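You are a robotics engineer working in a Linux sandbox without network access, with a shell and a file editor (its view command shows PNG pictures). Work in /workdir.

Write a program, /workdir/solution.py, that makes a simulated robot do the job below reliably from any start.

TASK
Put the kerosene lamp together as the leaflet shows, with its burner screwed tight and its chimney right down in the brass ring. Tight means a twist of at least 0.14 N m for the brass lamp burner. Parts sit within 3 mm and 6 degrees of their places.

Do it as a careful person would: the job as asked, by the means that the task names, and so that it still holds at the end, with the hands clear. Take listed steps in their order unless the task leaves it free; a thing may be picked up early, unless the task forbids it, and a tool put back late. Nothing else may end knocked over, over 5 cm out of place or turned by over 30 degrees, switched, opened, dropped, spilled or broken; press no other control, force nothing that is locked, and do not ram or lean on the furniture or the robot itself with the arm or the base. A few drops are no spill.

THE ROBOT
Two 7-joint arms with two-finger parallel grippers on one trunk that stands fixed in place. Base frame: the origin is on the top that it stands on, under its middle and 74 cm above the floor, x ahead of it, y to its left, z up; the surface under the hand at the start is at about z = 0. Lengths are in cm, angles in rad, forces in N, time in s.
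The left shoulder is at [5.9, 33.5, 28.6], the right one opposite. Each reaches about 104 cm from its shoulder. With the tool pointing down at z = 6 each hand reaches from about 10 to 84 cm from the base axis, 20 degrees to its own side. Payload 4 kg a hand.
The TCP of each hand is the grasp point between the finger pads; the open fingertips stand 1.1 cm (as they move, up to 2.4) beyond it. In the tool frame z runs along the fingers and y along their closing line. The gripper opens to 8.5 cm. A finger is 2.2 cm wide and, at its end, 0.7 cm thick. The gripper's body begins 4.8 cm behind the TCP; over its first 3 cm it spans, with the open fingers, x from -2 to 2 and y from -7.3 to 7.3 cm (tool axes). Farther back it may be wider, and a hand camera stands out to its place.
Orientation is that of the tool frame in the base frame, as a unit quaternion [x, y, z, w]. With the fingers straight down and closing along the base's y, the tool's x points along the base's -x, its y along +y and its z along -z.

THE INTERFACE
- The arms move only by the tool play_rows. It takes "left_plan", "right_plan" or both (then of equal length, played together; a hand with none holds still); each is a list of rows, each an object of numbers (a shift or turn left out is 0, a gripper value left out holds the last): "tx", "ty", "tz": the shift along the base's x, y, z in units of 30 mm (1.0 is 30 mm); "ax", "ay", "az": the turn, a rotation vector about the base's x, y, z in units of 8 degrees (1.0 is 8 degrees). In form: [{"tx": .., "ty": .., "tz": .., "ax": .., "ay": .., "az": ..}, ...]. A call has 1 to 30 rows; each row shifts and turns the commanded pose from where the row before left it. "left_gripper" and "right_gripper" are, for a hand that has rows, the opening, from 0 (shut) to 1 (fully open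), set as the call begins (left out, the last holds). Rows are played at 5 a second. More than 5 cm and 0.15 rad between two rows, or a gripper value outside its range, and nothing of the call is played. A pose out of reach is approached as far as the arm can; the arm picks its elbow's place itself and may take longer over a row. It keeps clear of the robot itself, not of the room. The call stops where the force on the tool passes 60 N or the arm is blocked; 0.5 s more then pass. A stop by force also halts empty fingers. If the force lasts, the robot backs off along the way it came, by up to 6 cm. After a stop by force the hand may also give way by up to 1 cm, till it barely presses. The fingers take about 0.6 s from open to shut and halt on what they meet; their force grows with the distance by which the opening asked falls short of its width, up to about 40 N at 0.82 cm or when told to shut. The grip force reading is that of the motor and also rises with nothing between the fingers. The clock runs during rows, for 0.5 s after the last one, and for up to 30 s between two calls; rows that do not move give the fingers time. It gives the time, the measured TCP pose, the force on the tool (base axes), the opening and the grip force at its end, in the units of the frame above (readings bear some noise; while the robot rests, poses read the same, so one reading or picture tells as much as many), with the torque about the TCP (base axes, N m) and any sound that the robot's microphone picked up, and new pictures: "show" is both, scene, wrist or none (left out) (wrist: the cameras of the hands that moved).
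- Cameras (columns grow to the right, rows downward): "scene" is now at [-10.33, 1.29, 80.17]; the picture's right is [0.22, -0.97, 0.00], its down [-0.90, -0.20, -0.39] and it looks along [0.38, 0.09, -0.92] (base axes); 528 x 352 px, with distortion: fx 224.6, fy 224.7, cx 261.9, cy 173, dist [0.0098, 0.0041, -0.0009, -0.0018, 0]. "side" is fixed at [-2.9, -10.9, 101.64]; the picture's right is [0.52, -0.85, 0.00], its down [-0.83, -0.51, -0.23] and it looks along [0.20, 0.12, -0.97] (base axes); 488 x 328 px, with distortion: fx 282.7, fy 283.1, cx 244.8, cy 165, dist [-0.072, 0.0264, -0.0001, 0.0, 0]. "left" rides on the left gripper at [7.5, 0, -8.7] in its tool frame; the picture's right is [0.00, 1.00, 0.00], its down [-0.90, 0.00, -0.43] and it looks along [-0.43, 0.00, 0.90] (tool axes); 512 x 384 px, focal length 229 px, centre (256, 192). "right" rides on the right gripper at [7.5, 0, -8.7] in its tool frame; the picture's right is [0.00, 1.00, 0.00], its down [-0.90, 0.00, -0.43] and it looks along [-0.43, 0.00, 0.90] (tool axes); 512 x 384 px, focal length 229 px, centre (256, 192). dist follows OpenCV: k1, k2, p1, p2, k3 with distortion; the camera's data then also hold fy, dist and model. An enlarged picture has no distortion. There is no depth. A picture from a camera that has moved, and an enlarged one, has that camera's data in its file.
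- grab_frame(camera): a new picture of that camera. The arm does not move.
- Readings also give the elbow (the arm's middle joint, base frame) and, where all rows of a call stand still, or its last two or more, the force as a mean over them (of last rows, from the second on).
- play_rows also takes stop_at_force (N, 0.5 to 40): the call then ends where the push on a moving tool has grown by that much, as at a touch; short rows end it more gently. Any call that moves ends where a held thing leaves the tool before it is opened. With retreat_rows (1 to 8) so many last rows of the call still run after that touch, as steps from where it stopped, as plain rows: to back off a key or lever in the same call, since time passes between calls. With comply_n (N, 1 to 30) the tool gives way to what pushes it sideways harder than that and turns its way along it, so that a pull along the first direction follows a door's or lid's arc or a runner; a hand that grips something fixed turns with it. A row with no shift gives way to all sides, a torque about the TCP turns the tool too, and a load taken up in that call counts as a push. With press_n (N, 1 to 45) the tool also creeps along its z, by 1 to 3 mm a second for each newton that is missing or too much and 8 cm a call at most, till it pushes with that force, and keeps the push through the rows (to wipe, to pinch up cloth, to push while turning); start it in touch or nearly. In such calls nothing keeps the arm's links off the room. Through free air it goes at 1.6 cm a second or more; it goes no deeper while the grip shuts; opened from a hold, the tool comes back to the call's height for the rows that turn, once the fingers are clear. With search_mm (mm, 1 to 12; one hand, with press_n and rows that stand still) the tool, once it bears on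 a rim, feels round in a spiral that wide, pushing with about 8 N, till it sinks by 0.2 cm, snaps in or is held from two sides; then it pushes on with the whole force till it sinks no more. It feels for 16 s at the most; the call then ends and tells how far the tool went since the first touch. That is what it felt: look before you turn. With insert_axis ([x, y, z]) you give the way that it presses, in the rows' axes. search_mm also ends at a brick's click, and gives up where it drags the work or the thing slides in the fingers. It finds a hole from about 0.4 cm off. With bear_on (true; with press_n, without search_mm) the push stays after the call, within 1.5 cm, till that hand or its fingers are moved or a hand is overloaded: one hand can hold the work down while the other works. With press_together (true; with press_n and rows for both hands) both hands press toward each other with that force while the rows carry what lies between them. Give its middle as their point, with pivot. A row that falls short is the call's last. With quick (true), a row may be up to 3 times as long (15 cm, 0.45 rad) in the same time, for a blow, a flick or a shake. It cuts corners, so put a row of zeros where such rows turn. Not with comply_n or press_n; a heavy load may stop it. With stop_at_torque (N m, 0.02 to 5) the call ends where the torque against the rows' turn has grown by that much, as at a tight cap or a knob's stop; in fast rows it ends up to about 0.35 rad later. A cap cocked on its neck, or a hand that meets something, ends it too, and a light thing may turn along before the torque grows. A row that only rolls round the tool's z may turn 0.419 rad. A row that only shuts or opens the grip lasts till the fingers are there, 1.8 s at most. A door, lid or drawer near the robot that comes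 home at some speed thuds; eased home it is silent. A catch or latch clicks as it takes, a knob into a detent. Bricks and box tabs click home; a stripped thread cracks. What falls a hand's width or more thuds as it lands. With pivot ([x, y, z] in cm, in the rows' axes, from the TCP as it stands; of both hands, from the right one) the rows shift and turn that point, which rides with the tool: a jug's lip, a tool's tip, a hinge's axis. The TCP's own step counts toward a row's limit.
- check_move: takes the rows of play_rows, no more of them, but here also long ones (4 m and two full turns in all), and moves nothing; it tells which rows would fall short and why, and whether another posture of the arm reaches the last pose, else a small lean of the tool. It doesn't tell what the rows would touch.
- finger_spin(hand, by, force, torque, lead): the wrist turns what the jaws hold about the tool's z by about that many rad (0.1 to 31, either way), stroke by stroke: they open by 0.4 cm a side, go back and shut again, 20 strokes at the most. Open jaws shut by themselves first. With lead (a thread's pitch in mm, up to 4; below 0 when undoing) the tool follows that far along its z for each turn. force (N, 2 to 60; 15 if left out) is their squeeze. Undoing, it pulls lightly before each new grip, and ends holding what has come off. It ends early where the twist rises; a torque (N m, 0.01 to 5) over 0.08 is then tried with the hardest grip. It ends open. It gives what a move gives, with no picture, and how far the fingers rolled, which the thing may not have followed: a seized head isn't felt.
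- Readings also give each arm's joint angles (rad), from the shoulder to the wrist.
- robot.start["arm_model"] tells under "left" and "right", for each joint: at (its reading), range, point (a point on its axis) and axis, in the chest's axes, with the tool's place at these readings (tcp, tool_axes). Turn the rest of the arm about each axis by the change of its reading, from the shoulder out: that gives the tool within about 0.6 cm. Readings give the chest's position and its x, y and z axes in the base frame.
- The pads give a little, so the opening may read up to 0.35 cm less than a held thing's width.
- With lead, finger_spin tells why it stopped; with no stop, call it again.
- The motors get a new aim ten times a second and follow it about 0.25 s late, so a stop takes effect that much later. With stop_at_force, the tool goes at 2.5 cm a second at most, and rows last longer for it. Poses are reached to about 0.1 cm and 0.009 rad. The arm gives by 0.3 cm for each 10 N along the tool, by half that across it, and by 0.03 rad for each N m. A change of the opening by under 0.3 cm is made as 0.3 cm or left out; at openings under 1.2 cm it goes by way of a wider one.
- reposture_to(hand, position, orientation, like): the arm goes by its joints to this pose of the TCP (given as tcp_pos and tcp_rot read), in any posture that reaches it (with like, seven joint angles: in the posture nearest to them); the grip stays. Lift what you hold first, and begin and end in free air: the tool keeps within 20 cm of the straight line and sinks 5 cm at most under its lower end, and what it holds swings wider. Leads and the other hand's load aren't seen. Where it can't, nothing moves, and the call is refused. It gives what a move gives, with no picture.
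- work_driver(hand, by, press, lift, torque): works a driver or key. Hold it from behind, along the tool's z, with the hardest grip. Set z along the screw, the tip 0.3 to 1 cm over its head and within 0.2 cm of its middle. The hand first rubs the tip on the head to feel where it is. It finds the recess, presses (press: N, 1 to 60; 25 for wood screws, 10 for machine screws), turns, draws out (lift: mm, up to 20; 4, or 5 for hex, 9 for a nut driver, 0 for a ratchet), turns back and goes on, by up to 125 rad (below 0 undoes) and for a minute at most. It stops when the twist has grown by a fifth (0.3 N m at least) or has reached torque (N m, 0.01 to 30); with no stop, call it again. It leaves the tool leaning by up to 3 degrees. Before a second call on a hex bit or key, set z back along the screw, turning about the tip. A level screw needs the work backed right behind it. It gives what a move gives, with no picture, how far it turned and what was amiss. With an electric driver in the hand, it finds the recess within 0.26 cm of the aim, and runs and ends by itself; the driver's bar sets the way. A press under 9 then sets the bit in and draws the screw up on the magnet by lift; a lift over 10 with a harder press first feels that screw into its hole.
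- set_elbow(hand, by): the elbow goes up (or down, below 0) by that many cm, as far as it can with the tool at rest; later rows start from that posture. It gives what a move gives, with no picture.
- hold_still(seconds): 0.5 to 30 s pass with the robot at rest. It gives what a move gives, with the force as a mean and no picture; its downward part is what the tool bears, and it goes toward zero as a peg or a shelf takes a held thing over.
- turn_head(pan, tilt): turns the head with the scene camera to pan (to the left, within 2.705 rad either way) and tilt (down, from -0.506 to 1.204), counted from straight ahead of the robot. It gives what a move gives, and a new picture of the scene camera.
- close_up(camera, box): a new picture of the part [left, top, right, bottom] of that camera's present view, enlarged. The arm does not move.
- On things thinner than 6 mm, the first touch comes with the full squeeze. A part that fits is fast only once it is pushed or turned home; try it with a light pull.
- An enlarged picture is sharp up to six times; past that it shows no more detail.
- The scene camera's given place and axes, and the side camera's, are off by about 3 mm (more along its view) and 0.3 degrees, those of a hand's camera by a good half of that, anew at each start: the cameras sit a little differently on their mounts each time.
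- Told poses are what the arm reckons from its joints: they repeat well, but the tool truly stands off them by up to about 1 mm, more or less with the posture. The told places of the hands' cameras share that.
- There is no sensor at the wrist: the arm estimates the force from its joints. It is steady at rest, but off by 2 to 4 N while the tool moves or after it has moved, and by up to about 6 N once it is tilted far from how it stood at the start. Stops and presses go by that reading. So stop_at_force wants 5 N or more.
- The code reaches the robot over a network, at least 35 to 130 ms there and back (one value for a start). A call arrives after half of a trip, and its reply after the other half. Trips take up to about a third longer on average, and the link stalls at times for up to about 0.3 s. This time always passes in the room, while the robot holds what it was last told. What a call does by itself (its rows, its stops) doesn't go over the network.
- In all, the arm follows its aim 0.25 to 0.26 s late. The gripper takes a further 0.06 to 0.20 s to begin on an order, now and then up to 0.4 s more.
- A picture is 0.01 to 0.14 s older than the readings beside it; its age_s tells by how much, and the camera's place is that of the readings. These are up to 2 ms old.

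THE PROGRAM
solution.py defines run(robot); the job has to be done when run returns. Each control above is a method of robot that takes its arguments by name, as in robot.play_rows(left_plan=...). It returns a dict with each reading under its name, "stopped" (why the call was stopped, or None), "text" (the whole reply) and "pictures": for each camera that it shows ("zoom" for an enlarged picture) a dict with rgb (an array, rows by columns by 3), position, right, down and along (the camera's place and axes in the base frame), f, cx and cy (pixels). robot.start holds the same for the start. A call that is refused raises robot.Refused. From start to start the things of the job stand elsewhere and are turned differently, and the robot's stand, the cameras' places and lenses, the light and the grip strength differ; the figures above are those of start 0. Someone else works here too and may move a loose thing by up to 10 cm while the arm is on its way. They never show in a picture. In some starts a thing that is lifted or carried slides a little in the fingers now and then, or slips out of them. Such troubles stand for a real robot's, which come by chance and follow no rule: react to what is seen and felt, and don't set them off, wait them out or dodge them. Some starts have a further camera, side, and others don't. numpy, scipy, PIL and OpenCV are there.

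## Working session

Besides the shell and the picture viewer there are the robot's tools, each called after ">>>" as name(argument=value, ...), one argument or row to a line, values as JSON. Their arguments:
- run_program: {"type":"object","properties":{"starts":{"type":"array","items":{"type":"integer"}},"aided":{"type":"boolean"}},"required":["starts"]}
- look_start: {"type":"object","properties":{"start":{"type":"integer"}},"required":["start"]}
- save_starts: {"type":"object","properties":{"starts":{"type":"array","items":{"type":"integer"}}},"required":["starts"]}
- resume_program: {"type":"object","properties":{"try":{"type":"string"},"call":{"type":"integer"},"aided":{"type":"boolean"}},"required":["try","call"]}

Start 0 reads:
clock: 0.0
left_tcp_pos: [40.8, 21.3, 28.2]
left_tcp_rot: [-0.001, 1.0, 0.0, 0.001]
left_force: [0.0, 0.0, 0.0]
left_torque: [0.0, 0.0, 0.0]
left_finger_gap: 8.53
left_grasp_force: 0.0
left_joint angles: [-0.176, 0.22, -0.609, 1.738, 0.134, 1.223, 2.672]
left_elbow: [14.6, 35.19, 69.71]
right_tcp_pos: [42.96, -16.36, 34.2]
right_tcp_rot: [0.0, 1.0, 0.0, 0.0]
right_force: [0.0, 0.0, 0.0]
right_torque: [0.0, 0.0, 0.0]
right_finger_gap: 8.53
right_grasp_force: 0.1
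right_joint angles: [-0.147, 0.312, -0.782, 1.47, 0.22, 1.45, 2.503]
right_elbow: [18.3, -35.51, 68.81]
chest position: [-0.0, -0.01, 28.57]
chest axes: [[1.0, 0.0004, 0.0], [-0.0004, 1.0, 0.0], [0.0, 0.0, 1.0]]
head pan, tilt: [0.223, 1.169]
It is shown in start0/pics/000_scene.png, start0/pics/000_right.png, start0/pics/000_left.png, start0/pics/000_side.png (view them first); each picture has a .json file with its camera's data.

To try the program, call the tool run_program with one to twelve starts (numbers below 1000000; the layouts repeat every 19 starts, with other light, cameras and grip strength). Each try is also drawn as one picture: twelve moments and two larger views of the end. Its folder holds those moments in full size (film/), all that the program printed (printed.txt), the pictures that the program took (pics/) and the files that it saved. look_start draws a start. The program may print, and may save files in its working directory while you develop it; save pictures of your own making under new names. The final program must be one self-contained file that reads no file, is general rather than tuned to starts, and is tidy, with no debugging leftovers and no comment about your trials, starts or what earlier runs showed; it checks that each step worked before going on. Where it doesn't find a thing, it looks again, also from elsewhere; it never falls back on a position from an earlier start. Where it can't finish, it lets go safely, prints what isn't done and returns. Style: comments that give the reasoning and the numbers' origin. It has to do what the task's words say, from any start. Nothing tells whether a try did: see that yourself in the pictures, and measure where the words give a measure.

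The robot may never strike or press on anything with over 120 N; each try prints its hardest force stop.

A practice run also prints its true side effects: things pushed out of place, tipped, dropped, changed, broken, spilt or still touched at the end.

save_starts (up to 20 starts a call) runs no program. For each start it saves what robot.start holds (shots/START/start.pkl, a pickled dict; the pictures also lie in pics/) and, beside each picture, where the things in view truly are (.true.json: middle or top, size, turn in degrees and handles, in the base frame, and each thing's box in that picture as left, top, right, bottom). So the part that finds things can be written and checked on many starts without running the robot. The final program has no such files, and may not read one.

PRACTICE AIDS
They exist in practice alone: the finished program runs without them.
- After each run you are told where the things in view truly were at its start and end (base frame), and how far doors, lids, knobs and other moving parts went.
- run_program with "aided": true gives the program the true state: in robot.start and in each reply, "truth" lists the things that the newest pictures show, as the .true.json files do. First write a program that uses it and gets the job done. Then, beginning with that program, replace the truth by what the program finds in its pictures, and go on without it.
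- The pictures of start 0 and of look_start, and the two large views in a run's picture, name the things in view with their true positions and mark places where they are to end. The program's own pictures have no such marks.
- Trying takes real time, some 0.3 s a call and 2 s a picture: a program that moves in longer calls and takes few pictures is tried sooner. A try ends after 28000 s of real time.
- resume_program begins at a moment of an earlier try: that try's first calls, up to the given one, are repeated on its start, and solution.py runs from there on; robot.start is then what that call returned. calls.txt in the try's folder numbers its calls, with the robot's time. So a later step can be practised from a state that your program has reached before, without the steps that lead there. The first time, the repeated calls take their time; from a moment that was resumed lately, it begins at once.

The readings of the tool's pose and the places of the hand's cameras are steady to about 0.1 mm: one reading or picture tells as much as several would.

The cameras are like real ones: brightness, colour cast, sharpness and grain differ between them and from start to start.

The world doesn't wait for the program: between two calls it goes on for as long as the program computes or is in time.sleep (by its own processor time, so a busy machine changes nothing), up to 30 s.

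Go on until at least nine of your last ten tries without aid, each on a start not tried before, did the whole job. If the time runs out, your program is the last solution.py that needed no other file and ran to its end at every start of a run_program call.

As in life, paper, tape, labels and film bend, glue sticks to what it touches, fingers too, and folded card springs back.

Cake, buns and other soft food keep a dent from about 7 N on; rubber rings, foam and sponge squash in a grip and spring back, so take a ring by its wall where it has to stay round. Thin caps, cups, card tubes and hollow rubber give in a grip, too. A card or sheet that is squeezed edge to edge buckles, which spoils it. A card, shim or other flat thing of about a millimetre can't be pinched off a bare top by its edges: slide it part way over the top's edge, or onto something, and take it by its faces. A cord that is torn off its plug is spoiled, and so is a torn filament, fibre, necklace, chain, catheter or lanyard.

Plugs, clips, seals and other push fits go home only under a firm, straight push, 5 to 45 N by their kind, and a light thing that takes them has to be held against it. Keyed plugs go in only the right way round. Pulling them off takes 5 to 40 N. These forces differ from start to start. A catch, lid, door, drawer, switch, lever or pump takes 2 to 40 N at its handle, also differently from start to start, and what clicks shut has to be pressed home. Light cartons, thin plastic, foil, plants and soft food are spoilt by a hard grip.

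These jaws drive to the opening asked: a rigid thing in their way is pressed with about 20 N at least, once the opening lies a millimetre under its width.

```bash
cd /workdir; ls -laR . | head -60; cat start0/pics/*.json; nproc; python3 -c "import cv2,scipy,numpy;print(cv2.__version__,scipy.__version__,numpy.__version__)"
```

```text
.:
total 16
drwxr-xr-x  4 agent agent 4096 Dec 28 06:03 .
drwxr-xr-x 22 root  root  4096 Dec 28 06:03 ..
drwxr-xr-x  2 agent agent 4096 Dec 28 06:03 pics
drwxr-xr-x  3 agent agent 4096 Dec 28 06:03 start0

./pics:
total 8
drwxr-xr-x 2 agent agent 4096 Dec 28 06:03 .
drwxr-xr-x 4 agent agent 4096 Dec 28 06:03 ..

./start0:
total 12
drwxr-xr-x 3 agent agent 4096 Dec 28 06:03 .
drwxr-xr-x 4 agent agent 4096 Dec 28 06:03 ..
drwxr-xr-x 2 agent agent 4096 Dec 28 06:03 pics

./start0/pics:
total 1028
drwxr-xr-x 2 agent agent   4096 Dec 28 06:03 .
drwxr-xr-x 3 agent agent   4096 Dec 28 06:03 ..
-rw-r--r-- 1 agent agent    191 Jan  1  1970 000_left.json
-rw-r--r-- 1 agent agent 248172 Jan  1  1970 000_left.png
-rw-r--r-- 1 agent agent    192 Jan  1  1970 000_right.json
-rw-r--r-- 1 agent agent 255359 Jan  1  1970 000_right.png
-rw-r--r-- 1 agent agent    273 Jan  1  1970 000_scene.json
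-rw-r--r-- 1 agent agent 269247 Jan  1  1970 000_scene.png
-rw-r--r-- 1 agent agent    266 Jan  1  1970 000_side.json
-rw-r--r-- 1 agent agent 247320 Jan  1  1970 000_side.png
{"position": [33.25, 21.29, 36.98], "right": [-0.001, 1.0, 0.0013], "down": [0.9016, 0.0004, 0.4325], "along": [0.4325, 0.0016, -0.9016], "f": 229.0, "cx": 256.0, "cy": 192.0, "age_s": 0.053}{"position": [35.41, -16.42, 42.95], "right": [0.0006, 1.0, 0.0012], "down": [0.9024, -0.001, 0.4309], "along": [0.4309, 0.0009, -0.9024], "f": 229.0, "cx": 256.0, "cy": 192.0, "age_s": 0.024}{"position": [-10.33, 1.29, 80.17], "right": [0.2224, -0.975, 0.0], "down": [-0.8976, -0.2047, -0.3904], "along": [0.3806, 0.0868, -0.9207], "f": 224.6, "cx": 261.9, "cy": 173.0, "fy": 224.7, "dist": [0.0098, 0.0041, -0.0009, -0.0018, 0], "model": "radial", "age_s": 0.042}{"position": [-2.9, -10.9, 101.64], "right": [0.5219, -0.853, 0.0], "down": [-0.83, -0.5078, -0.2308], "along": [0.1969, 0.1204, -0.973], "f": 282.7, "cx": 244.8, "cy": 165.0, "fy": 283.1, "dist": [-0.072, 0.0264, -0.0001, 0.0, 0], "model": "radial", "age_s": 0.051}2
4.12.0 1.16.1 2.3.5
```

View /workdir/start0/pics/000_scene.png

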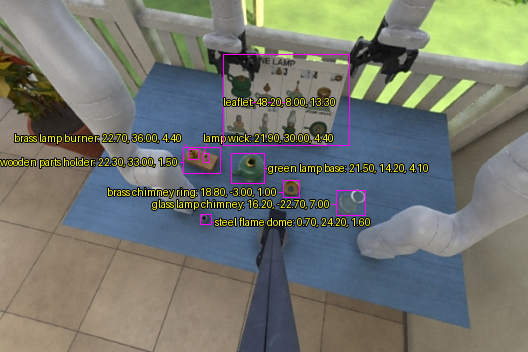

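View /workdir/start0/pics/000_right.png

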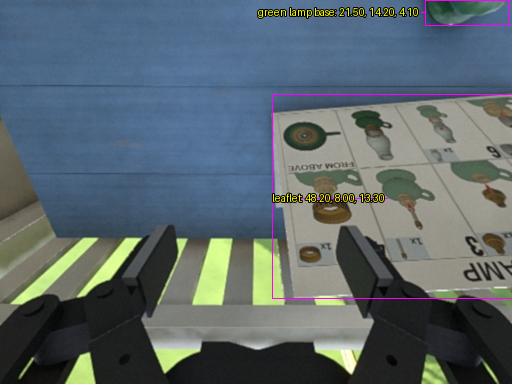

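View /workdir/start0/pics/000_left.png

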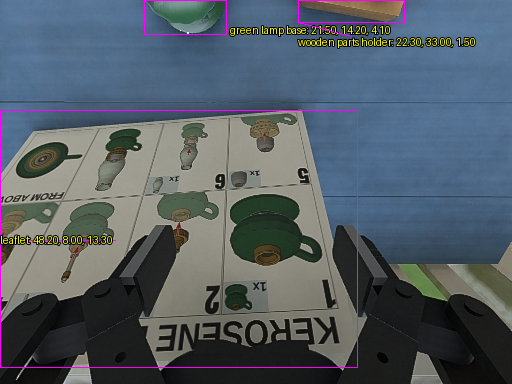

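View /workdir/start0/pics/000_side.png

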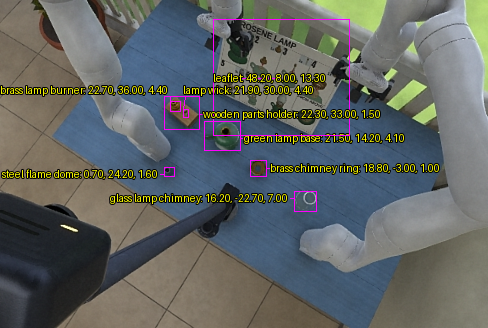

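>>> save_starts(
  starts=[0,1,2,3,4,5,6,7,8,9,10,11,12,13,14,15,16,17,18],
)

```text
shots/0: start.pkl, pics/000_scene.true.json, pics/000_right.true.json, pics/000_left.true.json, pics/000_side.true.json
shots/1: start.pkl, pics/000_scene.true.json, pics/000_right.true.json, pics/000_left.true.json, pics/000_side.true.json
shots/2: start.pkl, pics/000_scene.true.json, pics/000_right.true.json, pics/000_left.true.json, pics/000_side.true.json
shots/3: start.pkl, pics/000_scene.true.json, pics/000_right.true.json, pics/000_left.true.json, pics/000_side.true.json
shots/4: start.pkl, pics/000_scene.true.json, pics/000_right.true.json, pics/000_left.true.json, pics/000_side.true.json
shots/5: start.pkl, pics/000_scene.true.json, pics/000_right.true.json, pics/000_left.true.json, pics/000_side.true.json
shots/6: start.pkl, pics/000_scene.true.json, pics/000_right.true.json, pics/000_left.true.json, pics/000_side.true.json
shots/7: start.pkl, pics/000_scene.true.json, pics/000_right.true.json, pics/000_left.true.json, pics/000_side.true.json
shots/8: start.pkl, pics/000_scene.true.json, pics/000_right.true.json, pics/000_left.true.json, pics/000_side.true.json
shots/9: start.pkl, pics/000_scene.true.json, pics/000_right.true.json, pics/000_left.true.json, pics/000_side.true.json
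shots/10: start.pkl, pics/000_scene.true.json, pics/000_right.true.json, pics/000_left.true.json, pics/000_side.true.json
shots/11: start.pkl, pics/000_scene.true.json, pics/000_right.true.json, pics/000_left.true.json, pics/000_side.true.json
shots/12: start.pkl, pics/000_scene.true.json, pics/000_right.true.json, pics/000_left.true.json, pics/000_side.true.json
shots/13: start.pkl, pics/000_scene.true.json, pics/000_right.true.json, pics/000_left.true.json, pics/000_side.true.json
shots/14: start.pkl, pics/000_scene.true.json, pics/000_right.true.json, pics/000_left.true.json, pics/000_side.true.json
shots/15: start.pkl, pics/000_scene.true.json, pics/000_right.true.json, pics/000_left.true.json, pics/000_side.true.json
shots/16: start.pkl, pics/000_scene.true.json, pics/000_right.true.json, pics/000_left.true.json, pics/000_side.true.json
shots/17: start.pkl, pics/000_scene.true.json, pics/000_right.true.json, pics/000_left.true.json, pics/000_side.true.json
shots/18: start.pkl, pics/000_scene.true.json, pics/000_right.true.json, pics/000_left.true.json, pics/000_side.true.json
```

```bash
cd /workdir; ls shots/0 shots/0/pics; cat shots/0/pics/000_scene.true.json; echo; python3 -c "
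import pickle
s=pickle.load(open('shots/0/start.pkl','rb'))
for k,v in s.items():
    if k=='pictures':
        for c,p in v.items(): print(c,{a:(b if a!='rgb' else b.shape) for a,b in p.items()})
    else: print(repr(k),v)
"
```

```text
shots/0:
pics
start.pkl

shots/0/pics:
000_left.json
000_left.png
000_left.true.json
000_right.json
000_right.png
000_right.true.json
000_scene.json
000_scene.png
000_scene.true.json
000_side.json
000_side.png
000_side.true.json
{"time_s": 0.0, "things": [{"name": "green lamp base", "centre": [21.5, 14.2, 4.1], "size": [13.0, 9.6, 8.2], "yaw": -50.0, "tilt": 0, "foot_top_z": [0.0, 8.2], "box": [231, 153, 264, 183]}, {"name": "lamp wick", "centre": [21.9, 30.0, 4.4], "size": [1.4, 1.4, 7.6], "yaw": -98.0, "tilt": 0, "foot_top_z": [0.6, 8.2], "box": [203, 153, 209, 162]}, {"name": "brass chimney ring", "centre": [18.8, -3.0, 1.0], "size": [5.8, 5.8, 1.9], "yaw": -40.0, "tilt": 0, "foot_top_z": [0.0, 1.9], "box": [283, 180, 299, 197]}, {"name": "steel flame dome", "centre": [0.7, 24.2, 1.6], "size": [3.2, 3.2, 3.2], "yaw": -175.0, "tilt": 0, "foot_top_z": [0.0, 3.2], "box": [200, 214, 211, 224]}, {"name": "glass lamp chimney", "centre": [16.2, -22.7, 7.0], "size": [6.9, 6.7, 14.0], "yaw": 48.0, "tilt": 0, "foot_top_z": [0.0, 14.0], "box": [336, 190, 365, 215]}, {"name": "brass lamp burner", "centre": [22.7, 36.0, 4.4], "size": [3.8, 3.8, 4.1], "yaw": -98.0, "tilt": 0, "foot_top_z": [2.3, 6.4], "box": [188, 149, 198, 159]}, {"name": "leaflet", "centre": [48.2, 8.0, 13.3], "size": [42.0, 19.3, 26.5], "yaw": -86.0, "tilt": 0, "foot_top_z": [0.0, 26.5], "box": [223, 54, 349, 145]}, {"name": "wooden parts holder", "centre": [22.3, 33.0, 1.5], "size": [12.0, 6.0, 3.0], "yaw": -98.0, "tilt": 0, "foot_top_z": [0.0, 3.0], "box": [183, 147, 220, 173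]}]}
'stopped' None
'text' clock: 0.0
left_tcp_pos: [40.8, 21.3, 28.2]
left_tcp_rot: [-0.001, 1.0, 0.0, 0.001]
left_force: [0.0, 0.0, 0.0]
left_torque: [0.0, 0.0, 0.0]
left_finger_gap: 8.53
left_grasp_force: 0.0
left_joint angles: [-0.176, 0.22, -0.609, 1.738, 0.134, 1.223, 2.672]
left_elbow: [14.6, 35.19, 69.71]
right_tcp_pos: [42.96, -16.36, 34.2]
right_tcp_rot: [0.0, 1.0, 0.0, 0.0]
right_force: [0.0, 0.0, 0.0]
right_torque: [0.0, 0.0, 0.0]
right_finger_gap: 8.53
right_grasp_force: 0.1
right_joint angles: [-0.147, 0.312, -0.782, 1.47, 0.22, 1.45, 2.503]
right_elbow: [18.3, -35.51, 68.81]
chest position: [-0.0, -0.01, 28.57]
chest axes: [[1.0, 0.0004, 0.0], [-0.0004, 1.0, 0.0], [0.0, 0.0, 1.0]]
head pan, tilt: [0.223, 1.169]
'clock' 0.0
'left_tcp_pos' [40.8, 21.3, 28.2]
'left_tcp_rot' [-0.001, 1.0, 0.0, 0.001]
'left_force' [0.0, 0.0, 0.0]
'left_torque' [0.0, 0.0, 0.0]
'left_finger_gap' 8.53
'left_grasp_force' 0.0
'left_joint angles' [-0.176, 0.22, -0.609, 1.738, 0.134, 1.223, 2.672]
'left_elbow' [14.6, 35.19, 69.71]
'right_tcp_pos' [42.96, -16.36, 34.2]
'right_tcp_rot' [0.0, 1.0, 0.0, 0.0]
'right_force' [0.0, 0.0, 0.0]
'right_torque' [0.0, 0.0, 0.0]
'right_finger_gap' 8.53
'right_grasp_force' 0.1
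'right_joint angles' [-0.147, 0.312, -0.782, 1.47, 0.22, 1.45, 2.503]
'right_elbow' [18.3, -35.51, 68.81]
'chest position' [-0.0, -0.01, 28.57]
'chest axes' [[1.0, 0.0004, 0.0], [-0.0004, 1.0, 0.0], [0.0, 0.0, 1.0]]
'head pan, tilt' [0.223, 1.169]
scene {'position': array([-10.33,   1.29,  80.17]), 'right': array([ 0.2224, -0.975 ,  0.    ]), 'down': array([-0.8976, -0.2047, -0.3904]), 'along': array([ 0.3806,  0.0868, -0.9207]), 'f': 224.6, 'cx': 261.9, 'cy': 173.0, 'fy': 224.7, 'dist': array([ 0.0098,  0.0041, -0.0009, -0.0018,  0.    ]), 'model': 'radial', 'age_s': 0.042, 'rgb': (352, 528, 3)}
right {'position': array([ 35.41, -16.42,  42.95]), 'right': array([6.0e-04, 1.0e+00, 1.2e-03]), 'down': array([ 0.9024, -0.001 ,  0.4309]), 'along': array([ 4.309e-01,  9.000e-04, -9.024e-01]), 'f': 229.0, 'cx': 256.0, 'cy': 192.0, 'age_s': 0.024, 'rgb': (384, 512, 3)}
left {'position': array([33.25, 21.29, 36.98]), 'right': array([-0.001 ,  1.    ,  0.0013]), 'down': array([9.016e-01, 4.000e-04, 4.325e-01]), 'along': array([ 0.4325,  0.0016, -0.9016]), 'f': 229.0, 'cx': 256.0, 'cy': 192.0, 'age_s': 0.053, 'rgb': (384, 512, 3)}
side {'position': array([ -2.9 , -10.9 , 101.64]), 'right': array([ 0.5219, -0.853 ,  0.    ]), 'down': array([-0.83  , -0.5078, -0.2308]), 'along': array([ 0.1969,  0.1204, -0.973 ]), 'f': 282.7, 'cx': 244.8, 'cy': 165.0, 'fy': 283.1, 'dist': array([-0.072 ,  0.0264, -0.0001,  0.    ,  0.    ]), 'model': 'radial', 'age_s': 0.051, 'rgb': (328, 488, 3)}
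'arm_model' {'left': {'at': [-0.1761, 0.22026, -0.60947, 1.73765, 0.13509, 1.22348, 2.67262], 'range': [[-3.05433, 3.05433], [-2.19911, 2.19911], [-3.05433, 3.05433], [0.03491, 2.53073], [-3.05433, 3.05433], [-2.04204, 2.04204], [-3.05433, 3.05433]], 'point': [[6.0, 33.0, -12.83], [5.91, 33.53, 0.0], [10.32, 34.96, 20.53], [14.58, 35.19, 41.14], [31.83, 25.78, 34.16], [40.72, 21.27, 30.57], [40.75, 21.26, 13.83]], 'axis': [[0.0, 0.0, -1.0], [-0.1751, 0.9845, 0.0], [0.2151, 0.0383, 0.9759], [0.4064, 0.9051, -0.1251], [0.8399, -0.424, -0.3387], [0.4512, 0.8924, 0.0017], [0.0023, 0.0007, -1.0]], 'slides': [False, False, False, False, False, False, False], 'tcp': [40.78, 21.27, -0.38], 'tool_axes': [[-1.0, -0.0009, -0.0023], [-0.0009, 1.0, 0.0007], [0.0023, 0.0007, -1.0]]}, 'right': {'at': [-0.14591, 0.31189, -0.78156, 1.46869, 0.21904, 1.45002, 2.50315], 'range': [[-3.05433, 3.05433], [-2.19911, 2.19911], [-3.05433, 3.05433], [0.03491, 2.53073], [-3.05433, 3.05433], [-2.04204, 2.04204], [-3.05433, 3.05433]], 'point': [[6.0, -33.0, -12.83], [5.92, -33.53, 0.0], [12.22, -35.1, 20.03], [18.24, -35.53, 40.19], [34.51, -22.7, 37.83], [42.95, -16.42, 36.56], [42.95, -16.4, 19.82]], 'axis': [[0.0, 0.0, 1.0], [0.1454, 0.9894, 0.0], [-0.3036, 0.0446, -0.9518], [-0.5601, 0.7997, 0.2161], [-0.7977, -0.5911, 0.1197], [-0.5953, 0.8035, 0.0004], [-0.0005, -0.0008, 1.0]], 'slides': [False, False, False, False, False, False, False], 'tcp': [42.96, -16.39, 5.61], 'tool_axes': [[-1.0, 0.0007, -0.0005], [0.0007, 1.0, 0.0008], [0.0005, 0.0008, -1.0]]}}
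```

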